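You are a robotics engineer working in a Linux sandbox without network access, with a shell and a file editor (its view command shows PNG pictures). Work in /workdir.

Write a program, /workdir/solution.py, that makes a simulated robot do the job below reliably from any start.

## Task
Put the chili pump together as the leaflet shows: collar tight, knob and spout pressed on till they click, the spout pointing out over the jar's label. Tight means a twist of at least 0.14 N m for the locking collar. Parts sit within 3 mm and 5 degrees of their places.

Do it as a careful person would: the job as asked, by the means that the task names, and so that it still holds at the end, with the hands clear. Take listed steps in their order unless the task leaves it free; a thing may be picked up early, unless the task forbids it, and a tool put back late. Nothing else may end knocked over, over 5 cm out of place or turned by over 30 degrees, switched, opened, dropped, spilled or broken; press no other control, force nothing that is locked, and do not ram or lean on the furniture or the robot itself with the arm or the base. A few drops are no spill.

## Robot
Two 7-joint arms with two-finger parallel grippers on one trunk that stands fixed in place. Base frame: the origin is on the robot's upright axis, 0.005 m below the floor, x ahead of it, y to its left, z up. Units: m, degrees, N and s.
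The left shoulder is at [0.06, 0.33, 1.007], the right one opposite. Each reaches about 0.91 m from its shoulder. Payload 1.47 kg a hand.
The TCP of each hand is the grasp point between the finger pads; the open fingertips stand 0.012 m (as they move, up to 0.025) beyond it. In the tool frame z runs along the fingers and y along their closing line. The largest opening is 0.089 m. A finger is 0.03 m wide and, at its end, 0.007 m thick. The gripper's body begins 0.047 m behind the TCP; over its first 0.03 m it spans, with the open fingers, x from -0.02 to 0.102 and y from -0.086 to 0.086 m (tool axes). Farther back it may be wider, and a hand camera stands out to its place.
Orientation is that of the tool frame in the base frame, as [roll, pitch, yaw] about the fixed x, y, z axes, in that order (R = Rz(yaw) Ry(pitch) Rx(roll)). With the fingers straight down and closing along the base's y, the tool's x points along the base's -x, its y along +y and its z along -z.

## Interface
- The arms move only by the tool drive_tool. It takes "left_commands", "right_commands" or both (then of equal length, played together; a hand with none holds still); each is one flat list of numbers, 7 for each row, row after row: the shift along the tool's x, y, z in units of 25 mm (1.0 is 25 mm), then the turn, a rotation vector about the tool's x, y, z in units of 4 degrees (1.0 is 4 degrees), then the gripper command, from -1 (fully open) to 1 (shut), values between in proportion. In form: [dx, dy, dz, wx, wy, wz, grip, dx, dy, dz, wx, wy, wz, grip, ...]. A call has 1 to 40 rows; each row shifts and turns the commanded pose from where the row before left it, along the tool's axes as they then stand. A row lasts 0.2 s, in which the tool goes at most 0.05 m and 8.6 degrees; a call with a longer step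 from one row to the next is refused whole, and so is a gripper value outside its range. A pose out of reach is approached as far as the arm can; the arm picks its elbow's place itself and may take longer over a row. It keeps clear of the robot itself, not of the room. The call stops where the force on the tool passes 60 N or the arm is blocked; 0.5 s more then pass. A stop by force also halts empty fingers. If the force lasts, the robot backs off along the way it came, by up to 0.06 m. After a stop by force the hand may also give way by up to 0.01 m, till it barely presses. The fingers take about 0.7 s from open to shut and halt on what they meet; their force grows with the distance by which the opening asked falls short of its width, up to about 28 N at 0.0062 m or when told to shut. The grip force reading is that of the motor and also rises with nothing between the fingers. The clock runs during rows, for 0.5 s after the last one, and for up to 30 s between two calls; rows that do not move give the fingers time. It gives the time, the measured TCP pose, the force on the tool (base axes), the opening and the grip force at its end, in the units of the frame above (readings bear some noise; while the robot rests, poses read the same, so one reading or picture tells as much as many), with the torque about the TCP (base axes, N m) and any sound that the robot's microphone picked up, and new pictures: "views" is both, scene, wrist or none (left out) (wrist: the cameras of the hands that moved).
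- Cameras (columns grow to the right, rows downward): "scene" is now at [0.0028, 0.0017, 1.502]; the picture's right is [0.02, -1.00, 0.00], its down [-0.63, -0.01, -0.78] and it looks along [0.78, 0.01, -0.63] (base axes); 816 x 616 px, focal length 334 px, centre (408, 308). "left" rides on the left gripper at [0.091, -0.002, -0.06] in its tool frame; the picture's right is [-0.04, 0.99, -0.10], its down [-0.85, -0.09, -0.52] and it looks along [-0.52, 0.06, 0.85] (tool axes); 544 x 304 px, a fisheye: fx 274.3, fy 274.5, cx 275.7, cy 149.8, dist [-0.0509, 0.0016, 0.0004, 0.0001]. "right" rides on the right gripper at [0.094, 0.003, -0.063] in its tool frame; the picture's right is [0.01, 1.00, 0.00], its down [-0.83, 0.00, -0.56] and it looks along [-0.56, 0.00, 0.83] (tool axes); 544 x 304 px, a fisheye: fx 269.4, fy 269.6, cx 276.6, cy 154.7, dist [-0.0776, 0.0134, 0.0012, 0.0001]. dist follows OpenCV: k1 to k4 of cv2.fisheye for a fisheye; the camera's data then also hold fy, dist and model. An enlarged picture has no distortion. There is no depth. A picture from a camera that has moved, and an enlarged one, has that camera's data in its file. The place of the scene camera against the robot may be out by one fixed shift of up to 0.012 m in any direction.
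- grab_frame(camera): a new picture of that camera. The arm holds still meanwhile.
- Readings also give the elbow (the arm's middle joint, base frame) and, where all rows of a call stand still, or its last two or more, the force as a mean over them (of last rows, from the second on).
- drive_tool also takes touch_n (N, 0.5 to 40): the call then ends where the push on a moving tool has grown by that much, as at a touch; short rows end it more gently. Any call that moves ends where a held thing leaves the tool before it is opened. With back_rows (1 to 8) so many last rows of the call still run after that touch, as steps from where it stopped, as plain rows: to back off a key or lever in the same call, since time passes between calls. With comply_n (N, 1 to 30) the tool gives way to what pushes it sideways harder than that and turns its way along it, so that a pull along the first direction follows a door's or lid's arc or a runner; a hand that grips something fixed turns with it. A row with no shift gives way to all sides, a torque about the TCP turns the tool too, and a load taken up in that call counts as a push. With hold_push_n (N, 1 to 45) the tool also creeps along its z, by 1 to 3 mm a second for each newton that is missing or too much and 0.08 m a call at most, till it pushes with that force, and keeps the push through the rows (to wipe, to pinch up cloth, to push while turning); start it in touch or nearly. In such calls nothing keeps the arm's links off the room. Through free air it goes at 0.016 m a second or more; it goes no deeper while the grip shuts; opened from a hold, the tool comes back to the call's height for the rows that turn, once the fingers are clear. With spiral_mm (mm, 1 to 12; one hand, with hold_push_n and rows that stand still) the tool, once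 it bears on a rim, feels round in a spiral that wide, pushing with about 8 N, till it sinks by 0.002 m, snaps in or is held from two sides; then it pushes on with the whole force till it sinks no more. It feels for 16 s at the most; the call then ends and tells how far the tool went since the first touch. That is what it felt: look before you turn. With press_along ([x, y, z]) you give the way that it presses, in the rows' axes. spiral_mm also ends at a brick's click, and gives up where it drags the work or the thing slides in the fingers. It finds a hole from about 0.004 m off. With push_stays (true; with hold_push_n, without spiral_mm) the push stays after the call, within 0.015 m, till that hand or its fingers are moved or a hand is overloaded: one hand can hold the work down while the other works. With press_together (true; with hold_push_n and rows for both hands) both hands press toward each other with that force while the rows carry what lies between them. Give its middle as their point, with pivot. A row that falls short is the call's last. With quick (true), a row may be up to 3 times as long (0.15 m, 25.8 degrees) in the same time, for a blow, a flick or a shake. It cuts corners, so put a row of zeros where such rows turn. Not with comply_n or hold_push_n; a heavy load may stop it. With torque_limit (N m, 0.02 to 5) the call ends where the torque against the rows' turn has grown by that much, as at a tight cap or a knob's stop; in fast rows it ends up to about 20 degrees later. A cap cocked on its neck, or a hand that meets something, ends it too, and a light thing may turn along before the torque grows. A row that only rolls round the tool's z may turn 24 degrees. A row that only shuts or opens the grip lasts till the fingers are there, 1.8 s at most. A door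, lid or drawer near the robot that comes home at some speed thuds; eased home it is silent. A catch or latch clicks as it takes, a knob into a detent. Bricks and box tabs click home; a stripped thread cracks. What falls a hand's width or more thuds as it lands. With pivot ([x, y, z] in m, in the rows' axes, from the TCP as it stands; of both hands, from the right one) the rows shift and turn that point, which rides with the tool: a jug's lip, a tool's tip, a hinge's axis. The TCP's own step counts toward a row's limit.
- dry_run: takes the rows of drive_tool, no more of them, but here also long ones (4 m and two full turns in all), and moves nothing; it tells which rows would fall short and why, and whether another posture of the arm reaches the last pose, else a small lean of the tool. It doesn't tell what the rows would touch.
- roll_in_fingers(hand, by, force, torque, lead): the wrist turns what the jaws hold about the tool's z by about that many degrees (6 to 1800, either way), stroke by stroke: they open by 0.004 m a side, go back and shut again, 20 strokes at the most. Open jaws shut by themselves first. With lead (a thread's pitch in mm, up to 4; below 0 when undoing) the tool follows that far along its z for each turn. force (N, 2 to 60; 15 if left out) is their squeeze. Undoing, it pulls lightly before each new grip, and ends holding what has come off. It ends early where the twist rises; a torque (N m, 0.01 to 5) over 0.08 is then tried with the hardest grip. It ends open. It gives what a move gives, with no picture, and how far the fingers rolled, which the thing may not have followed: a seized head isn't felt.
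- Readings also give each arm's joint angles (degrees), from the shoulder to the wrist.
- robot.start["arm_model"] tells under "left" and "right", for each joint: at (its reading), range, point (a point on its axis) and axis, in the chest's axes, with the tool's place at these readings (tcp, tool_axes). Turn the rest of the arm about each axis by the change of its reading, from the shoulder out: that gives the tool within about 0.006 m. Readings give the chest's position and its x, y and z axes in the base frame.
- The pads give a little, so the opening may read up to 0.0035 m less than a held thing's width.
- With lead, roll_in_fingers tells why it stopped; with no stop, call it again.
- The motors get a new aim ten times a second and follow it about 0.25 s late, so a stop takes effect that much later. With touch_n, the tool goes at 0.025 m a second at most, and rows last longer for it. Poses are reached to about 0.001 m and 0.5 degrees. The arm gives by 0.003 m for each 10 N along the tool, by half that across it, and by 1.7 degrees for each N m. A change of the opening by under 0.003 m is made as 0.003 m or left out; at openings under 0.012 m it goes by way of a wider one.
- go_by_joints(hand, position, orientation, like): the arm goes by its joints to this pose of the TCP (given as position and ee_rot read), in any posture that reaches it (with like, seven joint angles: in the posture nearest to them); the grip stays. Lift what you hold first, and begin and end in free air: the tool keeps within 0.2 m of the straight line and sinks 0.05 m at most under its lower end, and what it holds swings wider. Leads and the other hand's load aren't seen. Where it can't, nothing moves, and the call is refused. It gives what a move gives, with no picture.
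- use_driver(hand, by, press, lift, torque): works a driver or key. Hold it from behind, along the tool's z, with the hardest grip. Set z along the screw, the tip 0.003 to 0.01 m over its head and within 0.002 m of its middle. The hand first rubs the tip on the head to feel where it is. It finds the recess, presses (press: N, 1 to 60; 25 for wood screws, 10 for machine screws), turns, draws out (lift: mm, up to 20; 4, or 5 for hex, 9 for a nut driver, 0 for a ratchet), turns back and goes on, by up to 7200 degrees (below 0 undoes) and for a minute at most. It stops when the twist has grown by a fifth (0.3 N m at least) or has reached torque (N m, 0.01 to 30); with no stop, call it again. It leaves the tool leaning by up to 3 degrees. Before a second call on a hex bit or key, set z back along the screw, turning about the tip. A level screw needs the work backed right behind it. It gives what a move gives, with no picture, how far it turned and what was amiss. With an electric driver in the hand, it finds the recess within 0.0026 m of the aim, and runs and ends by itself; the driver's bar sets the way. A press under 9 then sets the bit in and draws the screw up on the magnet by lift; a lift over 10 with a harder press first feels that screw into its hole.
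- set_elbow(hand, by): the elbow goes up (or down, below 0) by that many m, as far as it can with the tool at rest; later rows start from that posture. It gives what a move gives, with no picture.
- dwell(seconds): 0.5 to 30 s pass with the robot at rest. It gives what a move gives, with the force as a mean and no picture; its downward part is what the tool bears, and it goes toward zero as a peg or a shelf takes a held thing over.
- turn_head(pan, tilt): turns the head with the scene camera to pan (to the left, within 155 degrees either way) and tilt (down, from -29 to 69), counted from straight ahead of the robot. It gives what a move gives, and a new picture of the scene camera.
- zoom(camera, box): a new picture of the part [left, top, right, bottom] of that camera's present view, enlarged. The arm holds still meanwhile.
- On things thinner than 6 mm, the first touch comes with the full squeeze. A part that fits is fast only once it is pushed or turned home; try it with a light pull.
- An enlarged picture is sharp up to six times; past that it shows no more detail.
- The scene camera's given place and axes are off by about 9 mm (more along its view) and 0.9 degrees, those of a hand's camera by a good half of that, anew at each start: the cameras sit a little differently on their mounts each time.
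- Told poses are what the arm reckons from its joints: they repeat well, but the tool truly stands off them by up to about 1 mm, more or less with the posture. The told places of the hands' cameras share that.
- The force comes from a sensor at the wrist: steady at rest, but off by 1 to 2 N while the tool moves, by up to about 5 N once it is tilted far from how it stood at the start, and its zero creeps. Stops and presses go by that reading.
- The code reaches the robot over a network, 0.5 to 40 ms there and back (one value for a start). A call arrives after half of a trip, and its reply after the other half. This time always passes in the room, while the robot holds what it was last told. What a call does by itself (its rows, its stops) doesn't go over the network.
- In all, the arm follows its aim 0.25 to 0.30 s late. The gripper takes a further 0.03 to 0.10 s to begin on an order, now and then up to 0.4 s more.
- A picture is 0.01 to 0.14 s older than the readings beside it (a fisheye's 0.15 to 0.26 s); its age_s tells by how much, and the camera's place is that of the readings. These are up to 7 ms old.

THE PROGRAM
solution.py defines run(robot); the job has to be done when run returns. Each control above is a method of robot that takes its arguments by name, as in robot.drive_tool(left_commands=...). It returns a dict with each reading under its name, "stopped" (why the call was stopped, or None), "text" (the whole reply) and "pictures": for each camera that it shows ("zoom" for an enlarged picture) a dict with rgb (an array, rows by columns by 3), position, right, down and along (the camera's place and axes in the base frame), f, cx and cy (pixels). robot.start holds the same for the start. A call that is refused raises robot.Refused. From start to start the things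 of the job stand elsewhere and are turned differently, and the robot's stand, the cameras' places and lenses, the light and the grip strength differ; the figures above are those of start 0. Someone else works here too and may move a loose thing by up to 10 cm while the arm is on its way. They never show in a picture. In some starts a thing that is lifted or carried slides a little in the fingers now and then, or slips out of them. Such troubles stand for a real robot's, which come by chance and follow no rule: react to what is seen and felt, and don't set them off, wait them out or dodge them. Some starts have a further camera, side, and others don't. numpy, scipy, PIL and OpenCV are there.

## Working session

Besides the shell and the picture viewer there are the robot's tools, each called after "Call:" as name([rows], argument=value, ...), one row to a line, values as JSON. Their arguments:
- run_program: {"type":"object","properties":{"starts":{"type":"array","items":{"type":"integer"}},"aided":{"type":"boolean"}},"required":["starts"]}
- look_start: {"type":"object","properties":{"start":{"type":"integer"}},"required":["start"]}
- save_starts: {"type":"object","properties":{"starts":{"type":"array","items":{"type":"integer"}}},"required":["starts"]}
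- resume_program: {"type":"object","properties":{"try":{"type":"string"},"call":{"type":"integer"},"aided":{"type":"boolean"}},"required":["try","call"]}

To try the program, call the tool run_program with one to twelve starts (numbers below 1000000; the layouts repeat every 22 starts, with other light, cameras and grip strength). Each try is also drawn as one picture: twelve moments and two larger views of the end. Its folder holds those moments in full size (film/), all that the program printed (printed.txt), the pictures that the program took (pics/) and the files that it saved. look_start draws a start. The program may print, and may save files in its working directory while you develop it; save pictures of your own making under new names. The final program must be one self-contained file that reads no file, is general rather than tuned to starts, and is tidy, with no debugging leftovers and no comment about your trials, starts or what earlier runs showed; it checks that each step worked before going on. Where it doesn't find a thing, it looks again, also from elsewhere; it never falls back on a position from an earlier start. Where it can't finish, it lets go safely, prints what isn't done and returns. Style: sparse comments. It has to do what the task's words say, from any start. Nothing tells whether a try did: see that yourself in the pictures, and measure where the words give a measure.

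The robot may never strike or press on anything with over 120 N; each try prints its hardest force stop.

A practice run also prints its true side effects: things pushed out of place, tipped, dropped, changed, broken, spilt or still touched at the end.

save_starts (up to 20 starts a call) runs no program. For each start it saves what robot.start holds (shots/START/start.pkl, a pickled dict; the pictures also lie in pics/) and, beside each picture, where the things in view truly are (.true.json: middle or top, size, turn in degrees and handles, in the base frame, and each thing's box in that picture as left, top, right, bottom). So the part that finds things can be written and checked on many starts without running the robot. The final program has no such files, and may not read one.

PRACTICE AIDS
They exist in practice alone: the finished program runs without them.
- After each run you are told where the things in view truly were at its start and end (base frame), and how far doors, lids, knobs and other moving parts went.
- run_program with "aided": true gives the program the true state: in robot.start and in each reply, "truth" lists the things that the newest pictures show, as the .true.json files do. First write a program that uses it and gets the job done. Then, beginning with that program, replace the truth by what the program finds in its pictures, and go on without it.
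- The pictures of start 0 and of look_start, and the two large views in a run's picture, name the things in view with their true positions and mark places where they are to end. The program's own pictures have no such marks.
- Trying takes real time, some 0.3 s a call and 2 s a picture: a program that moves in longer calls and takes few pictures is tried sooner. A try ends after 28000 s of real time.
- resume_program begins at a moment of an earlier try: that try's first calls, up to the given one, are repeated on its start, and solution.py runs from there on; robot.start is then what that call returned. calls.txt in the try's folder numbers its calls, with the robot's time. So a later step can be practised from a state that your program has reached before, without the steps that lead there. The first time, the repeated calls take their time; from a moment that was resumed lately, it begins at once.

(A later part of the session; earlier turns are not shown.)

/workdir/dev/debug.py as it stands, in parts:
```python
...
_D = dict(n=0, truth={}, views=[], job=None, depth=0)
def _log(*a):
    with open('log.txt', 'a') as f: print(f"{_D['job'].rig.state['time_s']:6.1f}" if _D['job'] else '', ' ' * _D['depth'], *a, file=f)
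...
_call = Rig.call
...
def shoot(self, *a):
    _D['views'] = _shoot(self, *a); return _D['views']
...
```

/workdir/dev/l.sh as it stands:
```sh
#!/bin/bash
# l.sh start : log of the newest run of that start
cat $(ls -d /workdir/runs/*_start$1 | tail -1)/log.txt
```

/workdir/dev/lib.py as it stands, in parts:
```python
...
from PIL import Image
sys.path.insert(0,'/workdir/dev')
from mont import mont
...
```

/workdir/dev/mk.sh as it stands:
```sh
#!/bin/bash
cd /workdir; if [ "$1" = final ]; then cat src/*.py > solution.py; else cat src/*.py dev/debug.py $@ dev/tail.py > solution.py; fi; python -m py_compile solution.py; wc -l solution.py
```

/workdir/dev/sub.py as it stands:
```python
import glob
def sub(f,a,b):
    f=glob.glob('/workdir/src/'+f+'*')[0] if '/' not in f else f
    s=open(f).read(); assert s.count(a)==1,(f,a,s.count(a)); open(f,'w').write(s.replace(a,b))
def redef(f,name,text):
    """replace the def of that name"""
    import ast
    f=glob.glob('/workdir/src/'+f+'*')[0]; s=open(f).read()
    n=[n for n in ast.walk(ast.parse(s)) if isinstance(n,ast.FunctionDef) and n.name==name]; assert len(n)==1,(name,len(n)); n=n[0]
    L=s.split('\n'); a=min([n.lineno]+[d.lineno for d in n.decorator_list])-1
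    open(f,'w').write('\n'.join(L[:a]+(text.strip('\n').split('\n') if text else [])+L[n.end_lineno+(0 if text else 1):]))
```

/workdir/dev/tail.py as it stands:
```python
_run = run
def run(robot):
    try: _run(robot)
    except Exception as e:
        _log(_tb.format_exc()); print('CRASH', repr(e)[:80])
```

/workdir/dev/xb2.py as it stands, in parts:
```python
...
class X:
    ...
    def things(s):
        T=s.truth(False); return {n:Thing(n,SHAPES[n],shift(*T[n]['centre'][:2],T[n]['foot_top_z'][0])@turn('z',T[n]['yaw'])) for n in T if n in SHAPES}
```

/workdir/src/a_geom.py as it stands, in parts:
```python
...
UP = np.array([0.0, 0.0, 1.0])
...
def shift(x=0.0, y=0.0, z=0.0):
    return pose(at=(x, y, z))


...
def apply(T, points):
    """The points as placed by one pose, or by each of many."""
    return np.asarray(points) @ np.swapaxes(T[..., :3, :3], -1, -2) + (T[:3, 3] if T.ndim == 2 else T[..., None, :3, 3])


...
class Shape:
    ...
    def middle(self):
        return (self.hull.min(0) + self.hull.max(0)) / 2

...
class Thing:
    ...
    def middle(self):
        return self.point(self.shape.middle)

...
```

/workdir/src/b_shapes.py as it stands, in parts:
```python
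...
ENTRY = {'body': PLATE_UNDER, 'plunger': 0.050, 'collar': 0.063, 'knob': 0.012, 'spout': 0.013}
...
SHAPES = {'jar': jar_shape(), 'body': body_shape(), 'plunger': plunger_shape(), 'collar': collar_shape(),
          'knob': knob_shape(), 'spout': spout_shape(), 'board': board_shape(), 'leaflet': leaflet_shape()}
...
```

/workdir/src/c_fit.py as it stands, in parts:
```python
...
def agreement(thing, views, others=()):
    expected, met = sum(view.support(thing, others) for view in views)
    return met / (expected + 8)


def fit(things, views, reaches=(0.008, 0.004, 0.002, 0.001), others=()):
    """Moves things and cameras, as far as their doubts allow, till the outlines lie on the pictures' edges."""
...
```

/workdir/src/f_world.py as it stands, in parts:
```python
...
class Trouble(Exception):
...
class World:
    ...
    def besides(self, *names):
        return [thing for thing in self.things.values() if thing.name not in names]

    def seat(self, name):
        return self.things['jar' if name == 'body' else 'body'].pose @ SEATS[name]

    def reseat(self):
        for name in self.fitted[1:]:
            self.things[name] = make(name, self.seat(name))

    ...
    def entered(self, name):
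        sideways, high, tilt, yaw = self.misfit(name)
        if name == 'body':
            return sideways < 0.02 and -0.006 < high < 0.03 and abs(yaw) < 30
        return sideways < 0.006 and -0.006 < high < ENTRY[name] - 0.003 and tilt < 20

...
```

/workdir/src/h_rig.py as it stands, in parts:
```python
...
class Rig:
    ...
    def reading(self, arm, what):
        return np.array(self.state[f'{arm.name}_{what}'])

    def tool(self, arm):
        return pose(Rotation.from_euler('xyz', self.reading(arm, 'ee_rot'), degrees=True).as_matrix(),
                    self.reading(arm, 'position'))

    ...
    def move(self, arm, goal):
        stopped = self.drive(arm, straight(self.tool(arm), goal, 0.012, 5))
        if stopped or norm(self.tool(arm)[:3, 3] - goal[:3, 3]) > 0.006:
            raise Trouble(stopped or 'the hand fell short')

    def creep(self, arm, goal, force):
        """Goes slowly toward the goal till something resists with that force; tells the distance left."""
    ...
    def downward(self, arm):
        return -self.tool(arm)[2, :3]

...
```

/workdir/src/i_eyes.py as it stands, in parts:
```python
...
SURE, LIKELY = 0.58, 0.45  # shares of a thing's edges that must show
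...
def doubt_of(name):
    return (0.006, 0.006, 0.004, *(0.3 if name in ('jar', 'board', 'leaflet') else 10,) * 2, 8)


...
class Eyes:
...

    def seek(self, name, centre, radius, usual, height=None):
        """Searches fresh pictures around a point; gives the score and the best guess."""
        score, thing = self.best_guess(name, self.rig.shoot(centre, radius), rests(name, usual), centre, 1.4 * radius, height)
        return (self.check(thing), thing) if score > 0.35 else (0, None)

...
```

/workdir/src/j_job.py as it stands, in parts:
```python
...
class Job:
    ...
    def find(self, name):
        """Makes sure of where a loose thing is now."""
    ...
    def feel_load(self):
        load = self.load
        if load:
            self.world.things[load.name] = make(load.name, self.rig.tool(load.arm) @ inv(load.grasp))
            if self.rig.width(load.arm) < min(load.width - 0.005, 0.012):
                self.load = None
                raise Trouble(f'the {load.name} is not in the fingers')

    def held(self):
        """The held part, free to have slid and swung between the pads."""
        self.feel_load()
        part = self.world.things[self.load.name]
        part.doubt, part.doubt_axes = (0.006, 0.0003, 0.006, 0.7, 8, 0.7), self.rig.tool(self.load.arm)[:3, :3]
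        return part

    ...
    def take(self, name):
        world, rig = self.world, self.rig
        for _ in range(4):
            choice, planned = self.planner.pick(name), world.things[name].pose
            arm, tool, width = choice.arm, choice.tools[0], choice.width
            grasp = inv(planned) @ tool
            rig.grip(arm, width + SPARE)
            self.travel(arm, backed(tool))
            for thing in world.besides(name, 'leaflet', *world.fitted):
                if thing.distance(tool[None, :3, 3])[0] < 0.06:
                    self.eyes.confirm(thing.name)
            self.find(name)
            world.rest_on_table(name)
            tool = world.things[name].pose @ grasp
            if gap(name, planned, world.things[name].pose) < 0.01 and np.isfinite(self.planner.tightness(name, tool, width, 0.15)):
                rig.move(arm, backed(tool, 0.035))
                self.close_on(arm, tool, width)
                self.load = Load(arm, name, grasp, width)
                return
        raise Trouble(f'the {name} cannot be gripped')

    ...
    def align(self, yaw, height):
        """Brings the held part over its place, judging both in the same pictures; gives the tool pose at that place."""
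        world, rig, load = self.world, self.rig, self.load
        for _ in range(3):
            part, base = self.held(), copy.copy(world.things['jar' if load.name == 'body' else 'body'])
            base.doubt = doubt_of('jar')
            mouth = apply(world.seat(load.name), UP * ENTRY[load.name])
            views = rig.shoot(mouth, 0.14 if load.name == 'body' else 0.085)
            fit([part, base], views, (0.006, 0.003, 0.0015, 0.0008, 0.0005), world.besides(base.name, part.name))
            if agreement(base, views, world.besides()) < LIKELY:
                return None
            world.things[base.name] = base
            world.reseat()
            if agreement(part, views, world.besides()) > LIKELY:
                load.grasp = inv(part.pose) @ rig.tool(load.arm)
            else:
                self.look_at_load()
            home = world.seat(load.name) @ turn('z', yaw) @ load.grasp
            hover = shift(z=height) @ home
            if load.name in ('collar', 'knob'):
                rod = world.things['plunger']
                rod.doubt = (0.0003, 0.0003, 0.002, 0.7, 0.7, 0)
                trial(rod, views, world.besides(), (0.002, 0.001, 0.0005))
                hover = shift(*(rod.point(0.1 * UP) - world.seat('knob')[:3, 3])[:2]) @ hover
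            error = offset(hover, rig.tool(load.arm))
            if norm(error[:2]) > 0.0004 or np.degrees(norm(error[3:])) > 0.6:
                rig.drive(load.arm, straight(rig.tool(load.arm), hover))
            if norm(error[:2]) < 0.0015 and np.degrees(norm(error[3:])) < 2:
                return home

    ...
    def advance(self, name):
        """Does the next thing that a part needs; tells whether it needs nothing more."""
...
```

View /workdir/runs/022_start21/d048_align.jpg

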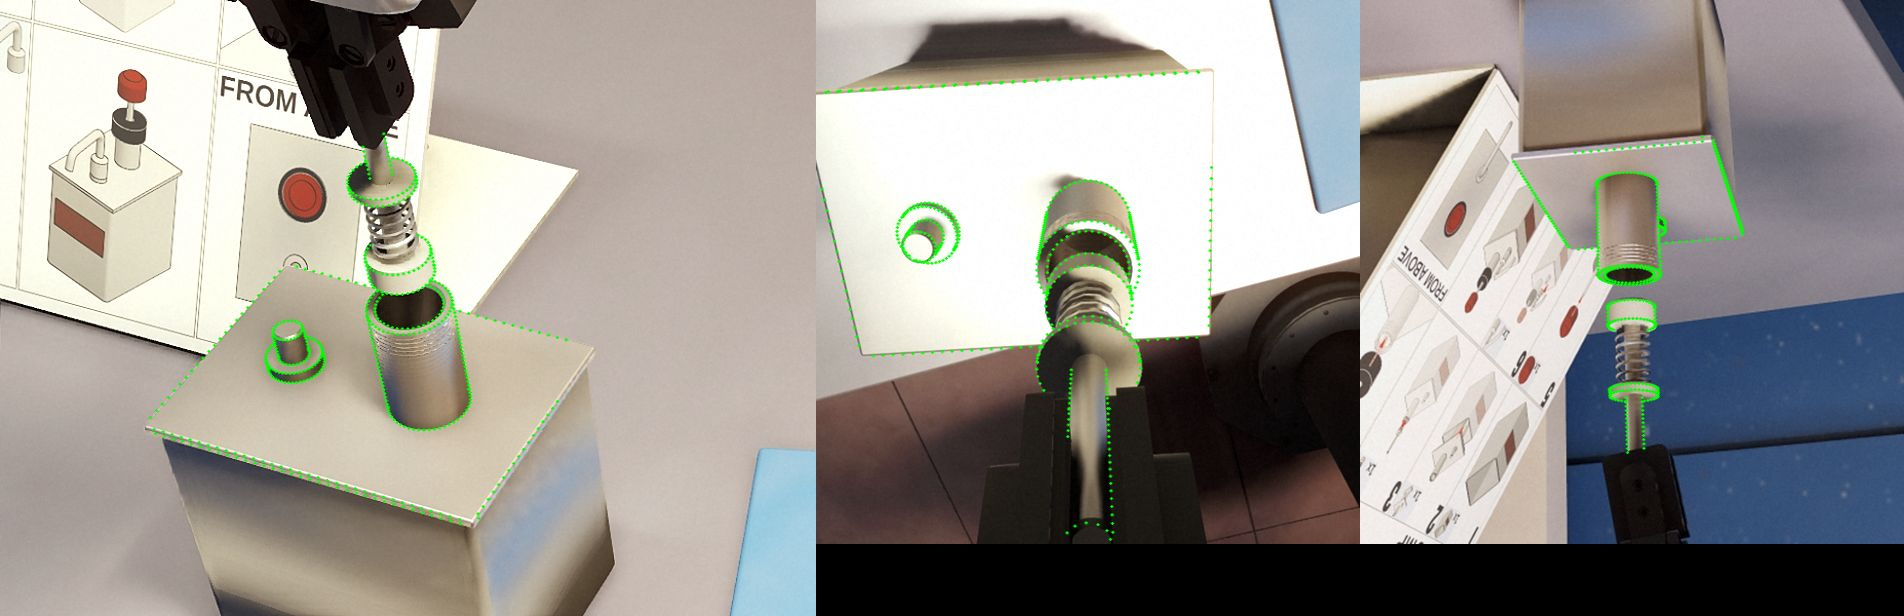

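```bash
cd /workdir; for r in 011 012 013 014; do echo == $r; ls runs/${r}_start3 | tr '\n' ' '; echo; f=runs/${r}_start3/log.txt; [ -f $f ] || f=runs/${r}_start3/printed.txt; grep -n -A14 '^top' $f | cut -c1-250 | head -24; done
```

```text
== 011
calls.txt film film.png pics printed.txt solution.py 
== 012
calls.txt film film.png log.pkl pics printed.txt solution.py 
11:top [0.5934 0.0127 0.919 ]
12-move t 52.1 right [0.5929, 0.012, 1.0247] [180.0, -0.3, 20.0] F [-0.3, -0.2, -1.2] M [0.03, -0.04, 0.0] w 0.0081 27.7 []
13-move t 53.8 right [0.5935, 0.0126, 1.0161] [-179.7, 0.0, 20.0] F [-0.3, 0.1, -0.6] M [0.02, -0.11, 0.0] w 0.0081 27.7 ['stopped in row 6 (right hand): the force on the tool changed by as much as was asked']
14-    plunger [0.594, 0.012, 0.967] -97.0 0 [0.917, 1.017]
15- t 60.3 right [0.5934, 0.0126, 0.9807] [-179.8, 0.6, 19.5] F [-0.1, -0.1, -2.7] M [0.09, -0.14, 0.0] w 0.0081 28.2 ['the right tool went since the first touch: [0.0002, 0.0001, -0.0351]', 'stopped in row 10 (right hand): it sank and bears again, o
16-    body [0.618, 0.017, 0.838] 100.0 0 [0.757, 0.919]
17-    plunger [0.593, 0.012, 0.932] -97.0 1 [0.881, 0.982]
18-    plunger [0.593, 0.012, 0.932] -97.0 1 [0.881, 0.982]
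19-grip t 71.6 right [0.5133, -0.2457, 0.777] [-179.9, 0.1, 59.9] F [-0.4, -0.1, -0.4] M [0.01, -0.07, 0.0] w 0.0441 28.0 []
20-move t 74.7 right [0.5131, -0.2459, 1.0182] [179.9, -0.1, 59.9] F [-0.6, -0.2, -1.0] M [0.03, -0.09, -0.01] w 0.0441 27.3 []
21-    collar [0.513, -0.246, 1.001] -152.0 0 [0.992, 1.011]
22-rod [0.593 0.012 0.981]
23-move t 78.8 right [0.5938, 0.0117, 1.0136] [179.9, -0.2, 59.8] F [-0.3, -0.3, -0.4] M [0.04, -0.05, 0.0] w 0.0441 27.5 []
24-move t 84.5 right [0.5931, 0.0119, 0.9446] [-180.0, 0.0, 60.4] F [-0.6, 0.1, -0.6] M [0.03, -0.05, 0.01] w 0.0441 27.8 ['stopped in row 26 (right hand): the force on the tool changed by as much as was asked']
25-    collar [0.594, 0.012, 0.928] -151.0 0 [0.918, 0.937]
== 013
calls.txt film film.png log.pkl pics printed.txt solution.py 
== 014
calls.txt film film.png log.pkl pics printed.txt solution.py 
10:top [0.5935 0.0122 0.919 ]
11-move t 44.2 right [0.5929, 0.0124, 1.015] [-179.7, 0.0, 19.6] F [-0.9, -0.4, -2.6] M [0.0, 0.02, -0.01] w 0.0081 28.3 ['stopped in row 5 (right hand): the force on the tool changed by as much as was asked']
12-    plunger [0.593, 0.012, 0.966] -97.0 0 [0.915, 1.016]
13- t 50.4 right [0.5935, 0.0116, 0.9824] [-179.2, -0.6, 19.9] F [-0.8, 0.3, -1.7] M [0.08, -0.14, 0.01] w 0.0081 27.8 ['the right tool went since the first touch: [-0.0001, -0.0007, -0.0297]', 'stopped in row 10 (right hand): it sank and bears again
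14-    body [0.618, 0.017, 0.838] 101.0 0 [0.757, 0.919]
15-    plunger [0.594, 0.012, 0.933] -97.0 1 [0.883, 0.983]
16- t 51.8 right [0.5935, 0.0116, 0.9824] [-179.2, -0.6, 19.9] F [-1.8, -0.5, 2.3] M [0.01, -0.05, 0.01] w 0.0081 28.1 []
17-    plunger [0.594, 0.012, 0.933] -97.0 1 [0.883, 0.983]
18- t 53.1 right [0.5936, 0.012, 0.9804] [-179.2, -0.7, 19.9] F [-1.4, -0.5, 3.4] M [-0.02, 0.02, 0.0] w 0.0081 27.3 []
19-    plunger [0.594, 0.012, 0.931] -97.0 1 [0.881, 0.981]
20- t 54.5 right [0.5937, 0.0119, 0.9777] [-179.2, -0.7, 19.9] F [-1.3, -0.6, 3.4] M [0.01, 0.03, 0.0] w 0.0081 27.8 []
21-    plunger [0.594, 0.012, 0.928] -97.0 1 [0.878, 0.979]
22- t 55.9 right [0.5937, 0.0121, 0.9752] [-179.2, -0.7, 19.9] F [-1.5, -0.7, 3.9] M [-0.02, 0.05, 0.01] w 0.0081 28.1 []
23-    plunger [0.594, 0.012, 0.926] -97.0 1 [0.875, 0.976]
24- t 57.2 right [0.5937, 0.0123, 0.9751] [-179.3, -0.8, 19.9] F [-2.9, -1.3, 6.9] M [-0.07, 0.06, 0.0] w 0.0081 27.7 []
```

```bash
cd /workdir; sed -n 24,60p runs/014_start3/printed.txt | cut -c1-200; grep -n -A12 "print('top'" runs/014_start3/solution.py | cut -c1-220; grep -n -A5 "print('top'" runs/012_start3/solution.py | cut -c1-220; echo; cat runs/015_start11/printed.txt | cut -c1-200 | head -60
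```

```text
 t 57.2 right [0.5937, 0.0123, 0.9751] [-179.3, -0.8, 19.9] F [-2.9, -1.3, 6.9] M [-0.07, 0.06, 0.0] w 0.0081 27.7 []
    plunger [0.594, 0.012, 0.926] -97.0 1 [0.875, 0.976]
 t 58.6 right [0.5941, 0.0125, 0.9691] [-179.2, -0.9, 19.9] F [-0.7, 0.2, 2.9] M [0.08, -0.11, 0.0] w 0.0081 27.9 []
    plunger [0.594, 0.013, 0.92] -98.0 1 [0.869, 0.97]
 t 59.9 right [0.5942, 0.0124, 0.9691] [-179.2, -0.9, 19.9] F [-1.9, 0.0, 6.9] M [-0.03, 0.0, 0.01] w 0.0081 28.0 []
    plunger [0.594, 0.013, 0.92] -98.0 1 [0.869, 0.97]
 t 61.3 right [0.5942, 0.0129, 0.9691] [-179.2, -1.1, 19.9] F [-3.5, -1.0, 11.7] M [-0.11, 0.04, 0.02] w 0.0081 28.1 []
    plunger [0.594, 0.013, 0.92] -98.0 1 [0.869, 0.97]
    plunger [0.594, 0.013, 0.92] -98.0 1 [0.869, 0.97]
rod [0.594 0.013 0.969]
move t 85.0 right [0.5939, 0.0126, 0.9375] [-180.0, 0.2, 119.9] F [-0.6, 0.0, -0.5] M [0.0, -0.09, 0.01] w 0.0435 26.6 ['stopped in row 23 (right hand): the force on the tool changed by as much as was
    collar [0.593, 0.013, 0.921] -98.0 0 [0.911, 0.931]
 t 102.2 right [0.5924, 0.0111, 0.9357] [179.5, -0.1, 119.1] F [2.3, 6.7, 4.2] M [0.04, -0.06, 0.02] w 0.0423 24.8 ['the right tool went since the first touch: [-0.0012, -0.0015, -0.0016]']
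    plunger [0.593, 0.011, 0.92] -97.0 1 [0.869, 0.97]
    collar [0.593, 0.011, 0.921] -105.0 0 [0.911, 0.93]
   q [26.9, 33.7, 8.1, 75.9, -4.6, 70.3, -84.0] [0.24, -0.2301, 1.222]
 t 103.5 right [0.5922, 0.0107, 0.9355] [179.6, -0.3, 88.4] F [1.1, 5.8, 4.9] M [-0.04, -0.19, 0.02] w 0.0423 24.6 []
    jar [0.617, 0.016, 0.803] 102.0 0 [0.74, 0.866]
    collar [0.593, 0.01, 0.921] -136.0 0 [0.911, 0.93]
 t 104.9 right [0.592, 0.0107, 0.9353] [179.6, -0.3, 56.1] F [1.5, 6.2, 4.8] M [-0.14, -0.19, 0.03] w 0.0423 24.3 []
    jar [0.617, 0.016, 0.803] 102.0 0 [0.74, 0.866]
    collar [0.593, 0.01, 0.921] -168.0 0 [0.911, 0.93]
 t 106.2 right [0.5919, 0.0108, 0.9352] [179.8, -0.6, 24.4] F [1.1, 5.9, 4.9] M [-0.06, -0.16, 0.02] w 0.0423 24.5 []
    jar [0.617, 0.016, 0.803] 102.0 0 [0.74, 0.866]
    collar [0.593, 0.01, 0.92] 160.0 0 [0.911, 0.93]
 t 107.6 right [0.5917, 0.0106, 0.9349] [-179.9, -0.5, -7.8] F [0.4, 6.0, 6.0] M [-0.17, -0.2, 0.02] w 0.0423 24.5 []
    jar [0.617, 0.016, 0.803] 102.0 0 [0.74, 0.866]
    collar [0.592, 0.01, 0.92] 128.0 0 [0.911, 0.93]
 t 109.0 right [0.5917, 0.0103, 0.9347] [-179.7, 0.0, -40.0] F [1.1, 5.0, 5.9] M [-0.21, -0.05, 0.02] w 0.0423 25.0 []
    jar [0.617, 0.016, 0.803] 102.0 0 [0.74, 0.866]
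    collar [0.592, 0.01, 0.92] 96.0 0 [0.911, 0.93]
 t 110.3 right [0.5918, 0.0103, 0.9347] [-179.6, 0.2, -71.7] F [1.3, 5.0, 4.4] M [0.07, 0.02, 0.03] w 0.0423 24.9 []
    jar [0.617, 0.016, 0.803] 102.0 0 [0.74, 0.865]
    collar [0.592, 0.01, 0.92] 64.0 0 [0.91, 0.929]
 t 111.7 right [0.592, 0.0103, 0.9345] [-179.7, 0.3, -103.8] F [-0.7, 4.2, 4.7] M [-0.01, -0.25, 0.03] w 0.0423 24.6 []
    jar [0.617, 0.016, 0.803] 102.0 0 [0.74, 0.865]
    collar [0.592, 0.01, 0.92] 32.0 0 [0.91, 0.929]
514:    T=x.things(); top=T['body'].point([0,BARREL_Y,BARREL_TOP]); print('top',top)
515-    x.move(h,tool(top+[0,0,.125],20),tag=None);x.move(h,tool(top+[0,0,.105],20),tag=None)
516-    x.move(h,tool(top+[0,0,.03],20),step=.003,touch_n=4); x.truth(['plunger'])
517-    x.rows(h,[[0]*6+[1]]*10,hold_push_n=8,spiral_mm=3); x.truth(['plunger','body'])
518-    for i in range(8):
519-        x.rows(h,[[0,0,.06,0,0,0,1]]*2+[[0]*6+[1]]*2); x.truth(['plunger'])
520-        if x.r['right_force'][2]>12: break
521-    x.grip(h,.03,None); x.shift(h,[0,0,.06],tag=None); x.truth(['plunger']); x.look('scene',top,.05)
522-    p=x.things()['collar'].point([0,0,.027])
523-    x.grip(h,.06,None); x.move(h,tool(p+[0,0,.22],60),tag=None); x.move(h,tool(p,60),tag=None); x.grip(h,0,None); x.shift(h,[0,0,.24],tag=None)
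524-    T=x.things(); top=T['plunger'].point([0,0,.1]); print('rod',top)
525-    x.move(h,tool(top+[0,0,.05],120),tag=None);x.move(h,tool(top+[0,0,.032],120),tag=None)
526-    x.move(h,tool(top+[0,0,-.05],120),step=.003,touch_n=4); x.truth(['collar'])
505:    T=x.things(); top=T['body'].point([0,BARREL_Y,BARREL_TOP]); print('top',top)
506-    x.move(h,tool(top+[0,0,.125],20),tag=None);x.move(h,tool(top+[0,0,.105],20)); x.look(h,top,.03)
507-    x.move(h,tool(top+[0,0,.03],20),step=.003,touch_n=4); x.truth(['plunger']); x.look('scene',top,.05)
508-    x.rows(h,[[0]*6+[1]]*10,hold_push_n=8,spiral_mm=3); x.truth(['plunger','body'])
509-    x.grip(h,.03,None); x.shift(h,[0,0,.06],tag=None); x.truth(['plunger']); x.look('scene',top,.05)
510-    p=T['collar'].point([0,0,.027])

spout 0.7595038615481954 [[ 0.1609  0.1512  0.9753]
 [ 0.0331 -0.9885  0.1478]
 [ 0.9864  0.0085 -0.164 ]]
[ 0.6378 -0.4253  0.0144]
joints t 10.5 right [0.449, -0.2186, 1.0135] [179.8, 0.1, 19.7] F [-0.1, 0.1, 0.0] M [-0.01, -0.02, 0.0] w 0.0888 0.1 []
[17.5, -13.9, -1.3, 123.7, -0.5, 70.3, -3.3]
move t 32.2 right [0.6394, 0.0159, 0.9255] [178.0, 0.0, -52.8] F [-0.8, -0.9, -8.2] M [0.08, -0.01, -0.02] w 0.0307 21.1 ['stops so far: 1, the hardest at 80 N', 'stopped in row 16 (right hand): the f
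    jar [0.6, -0.006, 0.797] -48.0 0 [0.734, 0.859]
    body [0.621, -0.004, 0.846] -38.0 3 [0.761, 0.93]
top [0.6357 0.0166 0.923 ]
move t 52.2 right [0.6332, 0.0118, 1.0225] [-180.0, -1.1, 19.9] F [-0.1, -0.3, 0.5] M [0.01, -0.03, 0.0] w 0.0079 21.1 ['stops so far: 1, the hardest at 80 N', 'stopped in row 13 (right hand): the for
    plunger [0.633, 0.012, 0.973] 100.0 0 [0.923, 1.024]
grip t 64.4 right [0.4727, -0.3416, 0.771] [-180.0, 0.0, 69.9] F [0.1, 0.2, 0.2] M [-0.01, 0.02, 0.0] w 0.0355 20.8 ['stops so far: 1, the hardest at 80 N']
rod [0.639 0.021 1.016]
move t 72.8 right [0.6258, -0.0058, 1.0593] [179.9, 0.0, 69.9] F [-0.1, -0.2, -0.1] M [0.04, -0.03, 0.0] w 0.0355 20.8 ['right hand out of reach, approached as far as the arm can: row 1 (row 1: the ar
move t 78.9 right [0.6363, 0.0184, 1.0167] [179.8, -0.2, 69.9] F [0.3, 0.0, 0.1] M [-0.02, 0.05, 0.0] w 0.0355 21.4 ['stops so far: 1, the hardest at 80 N']
    knob [0.636, 0.018, 1.002] 34.0 0 [0.99, 1.013]
 t 80.1 right [0.6365, 0.0194, 1.0154] [179.8, -0.2, 69.9] F [0.4, 0.0, 0.1] M [-0.01, 0.05, 0.0] w 0.0355 20.9 ['stops so far: 1, the hardest at 80 N']
    knob [0.636, 0.019, 1.001] 34.0 0 [0.989, 1.012]
 t 82.0 right [0.637, 0.0193, 1.0149] [179.7, -0.3, 69.9] F [0.4, -0.1, -0.1] M [0.0, 0.05, 0.0] w 0.0355 21.4 ['stops so far: 1, the hardest at 80 N']
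    knob [0.637, 0.019, 1.0] 34.0 0 [0.988, 1.012]
 t 83.2 right [0.637, 0.0192, 1.0148] [179.7, -0.3, 69.9] F [0.4, -0.1, 0.0] M [0.01, 0.06, 0.0] w 0.0355 21.2 ['stops so far: 1, the hardest at 80 N']
    knob [0.637, 0.019, 1.0] 34.0 0 [0.988, 1.012]
 t 84.3 right [0.6369, 0.0189, 1.0135] [179.8, -0.2, 69.9] F [0.2, 0.2, -0.2] M [-0.03, 0.02, 0.0] w 0.0355 20.9 ['stops so far: 1, the hardest at 80 N']
    knob [0.637, 0.019, 0.999] 34.0 0 [0.987, 1.01]
 t 85.5 right [0.6379, 0.019, 1.0126] [179.8, -0.2, 69.9] F [0.1, 0.3, -0.1] M [-0.04, 0.01, 0.0] w 0.0355 21.2 ['stops so far: 1, the hardest at 80 N']
    knob [0.638, 0.019, 0.998] 34.0 0 [0.986, 1.009]
 t 86.6 right [0.6377, 0.0189, 1.0113] [179.8, -0.2, 69.9] F [0.3, 0.0, -0.3] M [-0.01, 0.04, 0.0] w 0.0355 21.4 ['stops so far: 1, the hardest at 80 N']
    knob [0.638, 0.019, 0.997] 34.0 0 [0.985, 1.008]
 t 87.8 right [0.6378, 0.019, 1.0101] [179.8, -0.1, 69.9] F [0.2, -0.1, -0.3] M [0.01, 0.03, 0.0] w 0.0355 20.7 ['stops so far: 1, the hardest at 80 N']
    knob [0.638, 0.019, 0.996] 34.0 0 [0.984, 1.007]
 t 89.7 right [0.637, 0.0191, 1.0099] [179.8, -0.1, 69.9] F [0.3, 0.4, -0.3] M [-0.06, 0.04, 0.0] w 0.0355 20.9 ['stops so far: 1, the hardest at 80 N']
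    knob [0.637, 0.019, 0.995] 34.0 0 [0.983, 1.007]
 t 90.9 right [0.637, 0.0191, 1.0082] [179.8, -0.1, 69.9] F [0.1, 0.1, -0.2] M [-0.02, 0.02, 0.0] w 0.0355 20.5 ['stops so far: 1, the hardest at 80 N']
    knob [0.637, 0.019, 0.993] 34.0 0 [0.982, 1.005]
 t 92.0 right [0.6368, 0.0191, 1.0074] [179.8, -0.1, 69.9] F [0.0, -0.1, 0.0] M [0.01, -0.01, 0.0] w 0.0355 21.1 ['stops so far: 1, the hardest at 80 N']
    knob [0.637, 0.019, 0.992] 34.0 0 [0.981, 1.004]
 t 93.2 right [0.637, 0.019, 1.0062] [179.8, -0.1, 69.9] F [0.4, 0.0, -0.1] M [-0.01, 0.05, 0.0] w 0.0355 21.2 ['stops so far: 1, the hardest at 80 N']
    knob [0.637, 0.019, 0.991] 34.0 0 [0.98, 1.003]
 t 94.4 right [0.637, 0.0188, 1.0052] [179.8, -0.1, 69.9] F [0.3, 0.0, 0.2] M [-0.02, 0.03, 0.0] w 0.0355 20.8 ['stops so far: 1, the hardest at 80 N']
    knob [0.637, 0.019, 0.991] 34.0 0 [0.979, 1.002]
 t 95.5 right [0.637, 0.019, 1.0043] [179.8, -0.1, 69.9] F [0.1, 0.1, 0.4] M [-0.01, 0.0, 0.0] w 0.0355 20.5 ['stops so far: 1, the hardest at 80 N']
    knob [0.637, 0.019, 0.989] 34.0 0 [0.978, 1.001]
 t 96.7 right [0.6368, 0.0191, 1.0033] [179.8, -0.1, 69.9] F [0.2, 0.3, -0.4] M [-0.05, 0.02, 0.0] w 0.0355 20.7 ['stops so far: 1, the hardest at 80 N']
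    knob [0.637, 0.019, 0.988] 34.0 0 [0.977, 1.0]
    plunger [0.643, 0.034, 0.963] 100.0 26 [0.911, 1.015]
    knob [0.582, -0.713, 0.753] 48.0 90 [0.73, 0.776]
[ 0.6643 -0.4211  0.7651] [179.4  34.4   8.4]
move t 107.4 right [0.6382, -0.4096, 0.888] [-177.4, 30.7, 19.7] F [-0.7, -0.4, -0.7] M [0.05, -0.05, -0.02] w 0.0401 0.0 ['right hand out of reach, approached as far as the arm can: row 14 (row 14: t
   q [-0.4, 69.5, -15.7, 21.5, 2.8, 118.4, -28.1] [0.352, -0.3462, 1.062]
move t 108.9 right [0.6398, -0.4113, 0.87] [-177.8, 31.1, 18.3] F [-0.5, -0.7, -0.4] M [0.1, -0.03, -0.04] w 0.0401 0.1 ['right hand out of reach, approached as far as the arm can: row 2 (row 2: the a
grip t 110.0 right [0.6398, -0.4113, 0.87] [-177.8, 31.1, 18.3] F [-0.5, -0.6, -0.3] M [0.09, -0.04, -0.04] w 0.0 17.1 ['stops so far: 1, the hardest at 80 N']
move t 113.4 right [0.5405, -0.4109, 1.1187] [-177.8, 31.1, 18.3] F [-1.0, -0.8, -0.9] M [0.1, -0.06, -0.05] w 0.0 17.0 ['stops so far: 1, the hardest at 80 N']
   q [1.1, 43.6, -15.0, 28.6, -4.5, 136.9, -32.7] [0.299, -0.3389, 1.184]
-60 [ 0.5902 -0.0484  0.9017] [-180.  -65.   78.]
move t 119.4 right [0.59, -0.0485, 1.063] [179.7, -65.0, 78.4] F [0.9, 0.3, 1.3] M [-0.21, 0.1, 0.12] w 0.0 16.4 ['stops so far: 1, the hardest at 80 N']
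   q [24.0, 7.3, -12.8, 112.1, 78.4, 59.5, -110.7] [0.145, -0.305, 1.2911]
move t 121.6 right [0.5894, -0.0474, 0.9189] [179.7, -65.0, 78.3] F [0.8, 0.3, 1.1] M [-0.17, 0.08, 0.11] w 0.0 17.5 ['stops so far: 1, the hardest at 80 N']
    spout [0.664, -0.391, 0.743] 15.0 99 [0.726, 0.76]
want [ 0.5652 -0.0218  0.9275]
```

```bash
cd /workdir; dev/l.sh 21 | cut -c1-200 | awk '$1>303' | grep -v 'check -> body\|place\|best_guess' | sed -n 1,60p
```

```text
 303.4   . l 6  [0.6183, 0.1771, 1.0817] [177.7, -9.0, 35.1] F [0.0, 0.2, -0.2] Mz 0.0 w 0.0197
 303.4  advance plunger
 303.4   travel left [0.3401 0.33   1.1471] lean 165.0@-39 x@135.5
 309.6    . l 27  [0.3402, 0.3298, 1.1476] [178.5, 14.9, 135.5] F [0.0, 0.3, -0.2] Mz -0.02 w 0.0197
 309.6   check -> pump 0.67 [0.6314 0.2049 0.7507] lean 0.0@73 x@-178.5  d063 0.3s
 309.6   check -> plunger 0.82 [0.6345 0.1808 0.9212] lean 0.0@-94 x@64.7 err [ 2.5  0.8 -2. ] true yaw -25.0 tilt 2 d065 0.2s
 309.6   press 
 321.4    . l 2  [0.3403, 0.3298, 1.1475] [178.5, 14.9, 135.5] F [0.1, -0.2, -0.1] Mz 0.0 w 0.0
 321.4    travel left [0.6345 0.1808 1.0705] lean 180.0@-94 x@-25.3
 329.9     . l 40  [0.6339, 0.1809, 1.0698] [-179.9, 0.1, -25.2] F [-0.1, 0.3, -0.2] Mz -0.01 w 0.0
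 330.7     . l 1  [0.6339, 0.1809, 1.0699] [-179.9, 0.0, -25.2] F [-0.2, 0.0, -0.1] Mz -0.01 w 0.0
 330.7    check -> plunger 0.83 [0.6329 0.1811 0.9235] lean 0.0@-103 x@64.7 err [0.9 1.1 0.3] true yaw -25.0 tilt 2 d066 0.2s
 332.0    . l 3  [0.6329, 0.1817, 1.0539] [-179.9, 0.0, -25.2] F [0.3, 0.1, 0.0] Mz 0.0 w 0.0
 333.6    . l 7 {'touch_n': 4} [0.634, 0.1805, 1.0469] [-179.9, 0.0, -25.2] F [0.4, 0.0, 0.6] Mz -0.01 w 0.0 stopped in row 6 (left hand): TOUCH
 334.8    . l 5 {'touch_n': 4} [0.6332, 0.1808, 1.0469] [-179.9, -0.2, -25.2] F [0.1, 0.5, 0.7] Mz 0.0 w 0.0 stopped in row 3 (left hand): TOUCH
 336.5    . l 6 {'hold_push_n': 20} [0.6352, 0.1807, 1.0465] [-179.7, -0.9, -25.2] F [-0.1, 1.6, 19.9] Mz -0.04 w 0.0
 338.5    . l 7  [0.6343, 0.1802, 1.071] [180.0, 0.1, -25.2] F [-0.2, 0.2, -0.1] Mz -0.01 w 0.0
 338.5  advance -> ('plunger', False, array([0.0022, 0.0444, 0.0001, 0.    ])) 10.9s
 338.5  advance plunger
 338.5   check -> plunger 0.83 [0.6316 0.179  0.9232] lean 2.2@50 x@64.8 err [ 0.8  0.5 -0.1] true yaw -26.0 tilt 2 d068 0.2s
 338.5   press 
 339.9    . l 2  [0.6342, 0.1803, 1.0708] [179.9, 0.1, -25.2] F [0.0, 0.2, -0.3] Mz -0.01 w 0.0
 339.9    travel left [0.6316 0.179  1.0725] lean 180.0@50 x@-25.3
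 340.9     . l 2  [0.6321, 0.1792, 1.0727] [179.9, 0.1, -25.2] F [0.0, 0.2, -0.3] Mz 0.0 w 0.0
 340.9    check -> plunger 0.83 [0.6315 0.179  0.9233] lean 2.2@49 x@64.8 err [0.8 0.5 0. ] true yaw -26.0 tilt 2 d069 0.2s
 342.3    . l 3  [0.6309, 0.1795, 1.0534] [179.9, 0.1, -25.7] F [0.1, 0.2, 0.0] Mz 0.0 w 0.0
 343.9    . l 7 {'touch_n': 4} [0.6314, 0.1789, 1.0468] [-179.8, -0.3, -25.2] F [0.2, 0.2, 0.5] Mz -0.01 w 0.0 stopped in row 5 (left hand): TOUCH
 345.0    . l 5 {'touch_n': 4} [0.6314, 0.1788, 1.0468] [-179.9, -0.2, -25.2] F [0.0, 0.0, 0.4] Mz -0.01 w 0.0 stopped in row 3 (left hand): TOUCH
 346.8    . l 6 {'hold_push_n': 20} [0.6324, 0.1787, 1.0466] [-179.5, -1.3, -25.2] F [-0.7, 0.5, 19.4] Mz 0.01 w 0.0
 348.7    . l 7  [0.6326, 0.1791, 1.0698] [-179.9, -0.3, -25.2] F [-0.3, -0.1, -0.2] Mz -0.01 w 0.0
 348.7  advance -> ('plunger', False, array([0.0002, 0.0436, 2.2393, 0.    ])) 0.6s
 348.7  advance plunger
 348.7   check -> plunger 0.82 [0.6314 0.1789 0.9228] lean 2.8@39 x@64.8 err [ 0.3  0.4 -0.5] true yaw -26.0 tilt 3 d071 0.2s
 348.7   press 
 350.2    . l 2  [0.6326, 0.1792, 1.0698] [-179.9, -0.3, -25.2] F [0.0, -0.1, -0.1] Mz -0.01 w 0.0
 350.2    travel left [0.6314 0.1789 1.0721] lean 180.0@39 x@-25.3
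 351.1     . l 2  [0.6313, 0.1791, 1.0724] [179.9, 0.2, -25.2] F [0.1, 0.1, -0.2] Mz 0.0 w 0.0
 351.1    check -> plunger 0.82 [0.6313 0.1786 0.9228] lean 2.8@39 x@64.8 err [ 0.2  0.1 -0.5] true yaw -26.0 tilt 3 d072 0.2s
 352.5    . l 3  [0.6311, 0.1791, 1.053] [179.9, 0.2, -25.2] F [-0.1, 0.2, 0.0] Mz -0.01 w 0.0
 354.1    . l 7 {'touch_n': 4} [0.6315, 0.178, 1.0466] [-179.9, -0.2, -25.2] F [0.5, 0.0, 0.4] Mz -0.01 w 0.0 stopped in row 6 (left hand): TOUCH
 355.2    . l 5 {'touch_n': 4} [0.6315, 0.178, 1.0466] [-179.9, -0.2, -25.2] F [0.4, 0.2, 0.2] Mz 0.0 w 0.0 stopped in row 3 (left hand): TOUCH
 357.0    . l 6 {'hold_push_n': 20} [0.633, 0.1772, 1.0465] [-179.4, -1.4, -25.2] F [0.6, 0.0, 19.1] Mz 0.02 w 0.0
 359.0    . l 7  [0.6328, 0.178, 1.0701] [-179.9, -0.3, -25.2] F [0.0, 0.1, -0.3] Mz 0.0 w 0.0
 359.0  advance -> ('plunger', False, array([0.0004, 0.0431, 2.8032, 0.    ])) 0.6s
 359.0  advance plunger
 359.0   check -> plunger 0.82 [0.631  0.1789 0.9225] lean 3.3@30 x@64.8 err [0.5 0.4 0.2] true yaw -26.0 tilt 3 d074 0.2s
 359.0   press 
 360.4    . l 2  [0.6327, 0.178, 1.0702] [-179.9, -0.3, -25.2] F [0.4, 0.3, -0.1] Mz 0.0 w 0.0
 360.4    travel left [0.631  0.1789 1.0718] lean 180.0@30 x@-25.3
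 361.4     . l 2  [0.6305, 0.1792, 1.0723] [179.9, 0.2, -25.7] F [-0.2, 0.2, -0.1] Mz -0.01 w 0.0
 361.4    check -> plunger 0.82 [0.6313 0.1789 0.9227] lean 3.3@31 x@64.8 err [0.8 0.4 0.4] true yaw -26.0 tilt 3 d075 0.2s
 362.7    . l 3  [0.6321, 0.1787, 1.0523] [179.9, 0.2, -25.2] F [0.0, 0.0, -0.1] Mz 0.0 w 0.0
 364.3    . l 7 {'touch_n': 4} [0.6322, 0.1783, 1.0464] [179.9, 0.0, -25.2] F [0.0, 0.2, 0.4] Mz 0.0 w 0.0 stopped in row 5 (left hand): TOUCH
 365.4    . l 5 {'touch_n': 4} [0.6314, 0.1794, 1.0464] [179.9, 0.0, -25.2] F [-0.6, 0.5, 0.9] Mz -0.01 w 0.0 stopped in row 3 (left hand): TOUCH
 367.2    . l 6 {'hold_push_n': 20} [0.6334, 0.1785, 1.046] [-179.6, -1.3, -25.1] F [0.7, 0.9, 19.6] Mz -0.01 w 0.0
 369.1    . l 7  [0.6324, 0.1785, 1.0699] [180.0, -0.3, -25.1] F [-0.2, 0.2, -0.4] Mz 0.0 w 0.0
 369.1  advance -> ('plunger', False, array([0.0002, 0.043 , 3.2818, 0.    ])) 0.6s
 369.1  advance plunger
 369.1   check -> plunger 0.81 [0.6305 0.1787 0.9226] lean 4.2@17 x@64.8 err [1.  0.8 0.3] true yaw -26.0 tilt 4 d077 0.2s
 369.1   press 
```

```bash
cd /workdir/dev; cat > /tmp/e.py <<'EOF'
import sys; sys.path.insert(0,'/workdir/dev')
from sub import *
sub('i_','''    def seek(self''','''    def compare(self, part, height):
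        """Judges a part and what it goes into in the same pictures; gives them if the latter shows well."""
        world = self.world
        base = copy.copy(world.things['jar' if part.name == 'body' else 'body'])
        base.doubt, base.doubt_axes = doubt_of('jar'), np.eye(3)
        views = self.rig.shoot(apply(world.seat(part.name), UP * height), 0.14 if part.name == 'body' else 0.085)
        fit([part, base], views, (0.006, 0.003, 0.0015, 0.0008, 0.0005), world.besides(base.name, part.name))
        if agreement(base, views, world.besides()) > LIKELY:
            world.things[base.name] = base
            world.reseat()
            return views

    def seek(self''')
sub('j_','''            part, base = self.held(), copy.copy(world.things['jar' if load.name == 'body' else 'body'])
            base.doubt = doubt_of('jar')
            mouth = apply(world.seat(load.name), UP * ENTRY[load.name])
            views = rig.shoot(mouth, 0.14 if load.name == 'body' else 0.085)
            fit([part, base], views, (0.006, 0.003, 0.0015, 0.0008, 0.0005), world.besides(base.name, part.name))
            if agreement(base, views, world.besides()) < LIKELY:
                return None
            world.things[base.name] = base
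            world.reseat()
''','''            part = self.held()
            views = self.eyes.compare(part, ENTRY[load.name])
            if not views:
                return None
''')
sub('j_','''        self.find(name)
        sideways, high, tilt, yaw''','''        self.find(name)
        if world.entered(name):
            self.eyes.compare(world.things[name], SHAPES[name].middle[2])
        sideways, high, tilt, yaw''')
EOF
python /tmp/e.py
cat > x2.py <<'EOF'

def _tr(n):
    t=_D['truth'].get(n); return t and f"{n} {t['centre']} y{t['yaw']} t{t['tilt']}"
def sink(self, home, _old=Job.sink):
    rig, arm, name = self.rig, self.load.arm, self.load.name
    if name=='body': return _old(self,home)
    if name=='collar':
        rig.creep(arm, shift(z=0.02)@home, 4)
    else: rig.move(arm, shift(z=ENTRY[name]+.002)@home)
    f0=rig.reading(arm,'force'); d=rig.downward(arm)
    for i in range(60):
        high=(rig.tool(arm)-home)[2,3]
        s=.001 if name!='plunger' or high>.038 else .004
        r=_call(rig,'drive_tool',**{arm.name+'_commands':[*(d*s/.025),0,0,0,1]+[0,0,0,0,0,0,1]*2})
        for t in r.get('truth') or []: _D['truth'][t['name'].split()[-1]] = t
        f=rig.reading(arm,'force')-f0
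        _log(((rig.tool(arm)-home)[:3,3]*1000).round(1), f.round(1), _tr(name), [l for l in r['text'].split('\n') if not l.startswith(('left', 'right', 'chest', 'head', 'time_s', 'truth'))] or '')
        if f[2]>(10 if name=='collar' else 35) or high<-.012: break
    self.feel_load()
    return True
Job.sink=sink
def install(self,name):
    for _ in range(4):
        if self.advance(name): return self.world.fitted.append(name)
    if name in('knob','spout'): return self.world.fitted.append(name)
    raise Trouble('x')
Job.install=install
EOF
./mk.sh dev/x2.py
```

```text
1953 solution.py
```

Call:
run_program(starts=[21], aided=true)

```text
start 21: the program ran to its end; ended at 243 s after 264 calls; force stops 0; side effects: none; picture: runs/023_start21/film.png
truly, at the start (base frame, m): pump jar middle [0.64, 0.215, 0.804], turned 158.0 degrees; pump body middle [0.632, 0.038, 0.832], turned -133.0 degrees; pump plunger middle [0.67, -0.069, 0.801], turned -78.0 degrees; locking collar middle [0.57, -0.038, 0.761], turned 44.0 degrees; plunger knob middle [0.692, -0.13, 0.763], turned 62.0 degrees; pump spout middle [0.614, -0.248, 0.75], turned 115.0 degrees
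truly, at the end (base frame, m): pump jar middle [0.643, 0.213, 0.804], turned 159.0 degrees; pump body middle [0.643, 0.214, 0.839], turned 159.0 degrees; pump plunger middle [0.635, 0.19, 0.927], turned -71.0 degrees; locking collar middle [0.57, -0.038, 0.761], turned 44.0 degrees; plunger knob middle [0.692, -0.13, 0.763], turned 62.0 degrees; pump spout middle [0.614, -0.248, 0.75], turned 115.0 degrees
Stopped: x.
Not done: plunger, collar, knob, spout.
```

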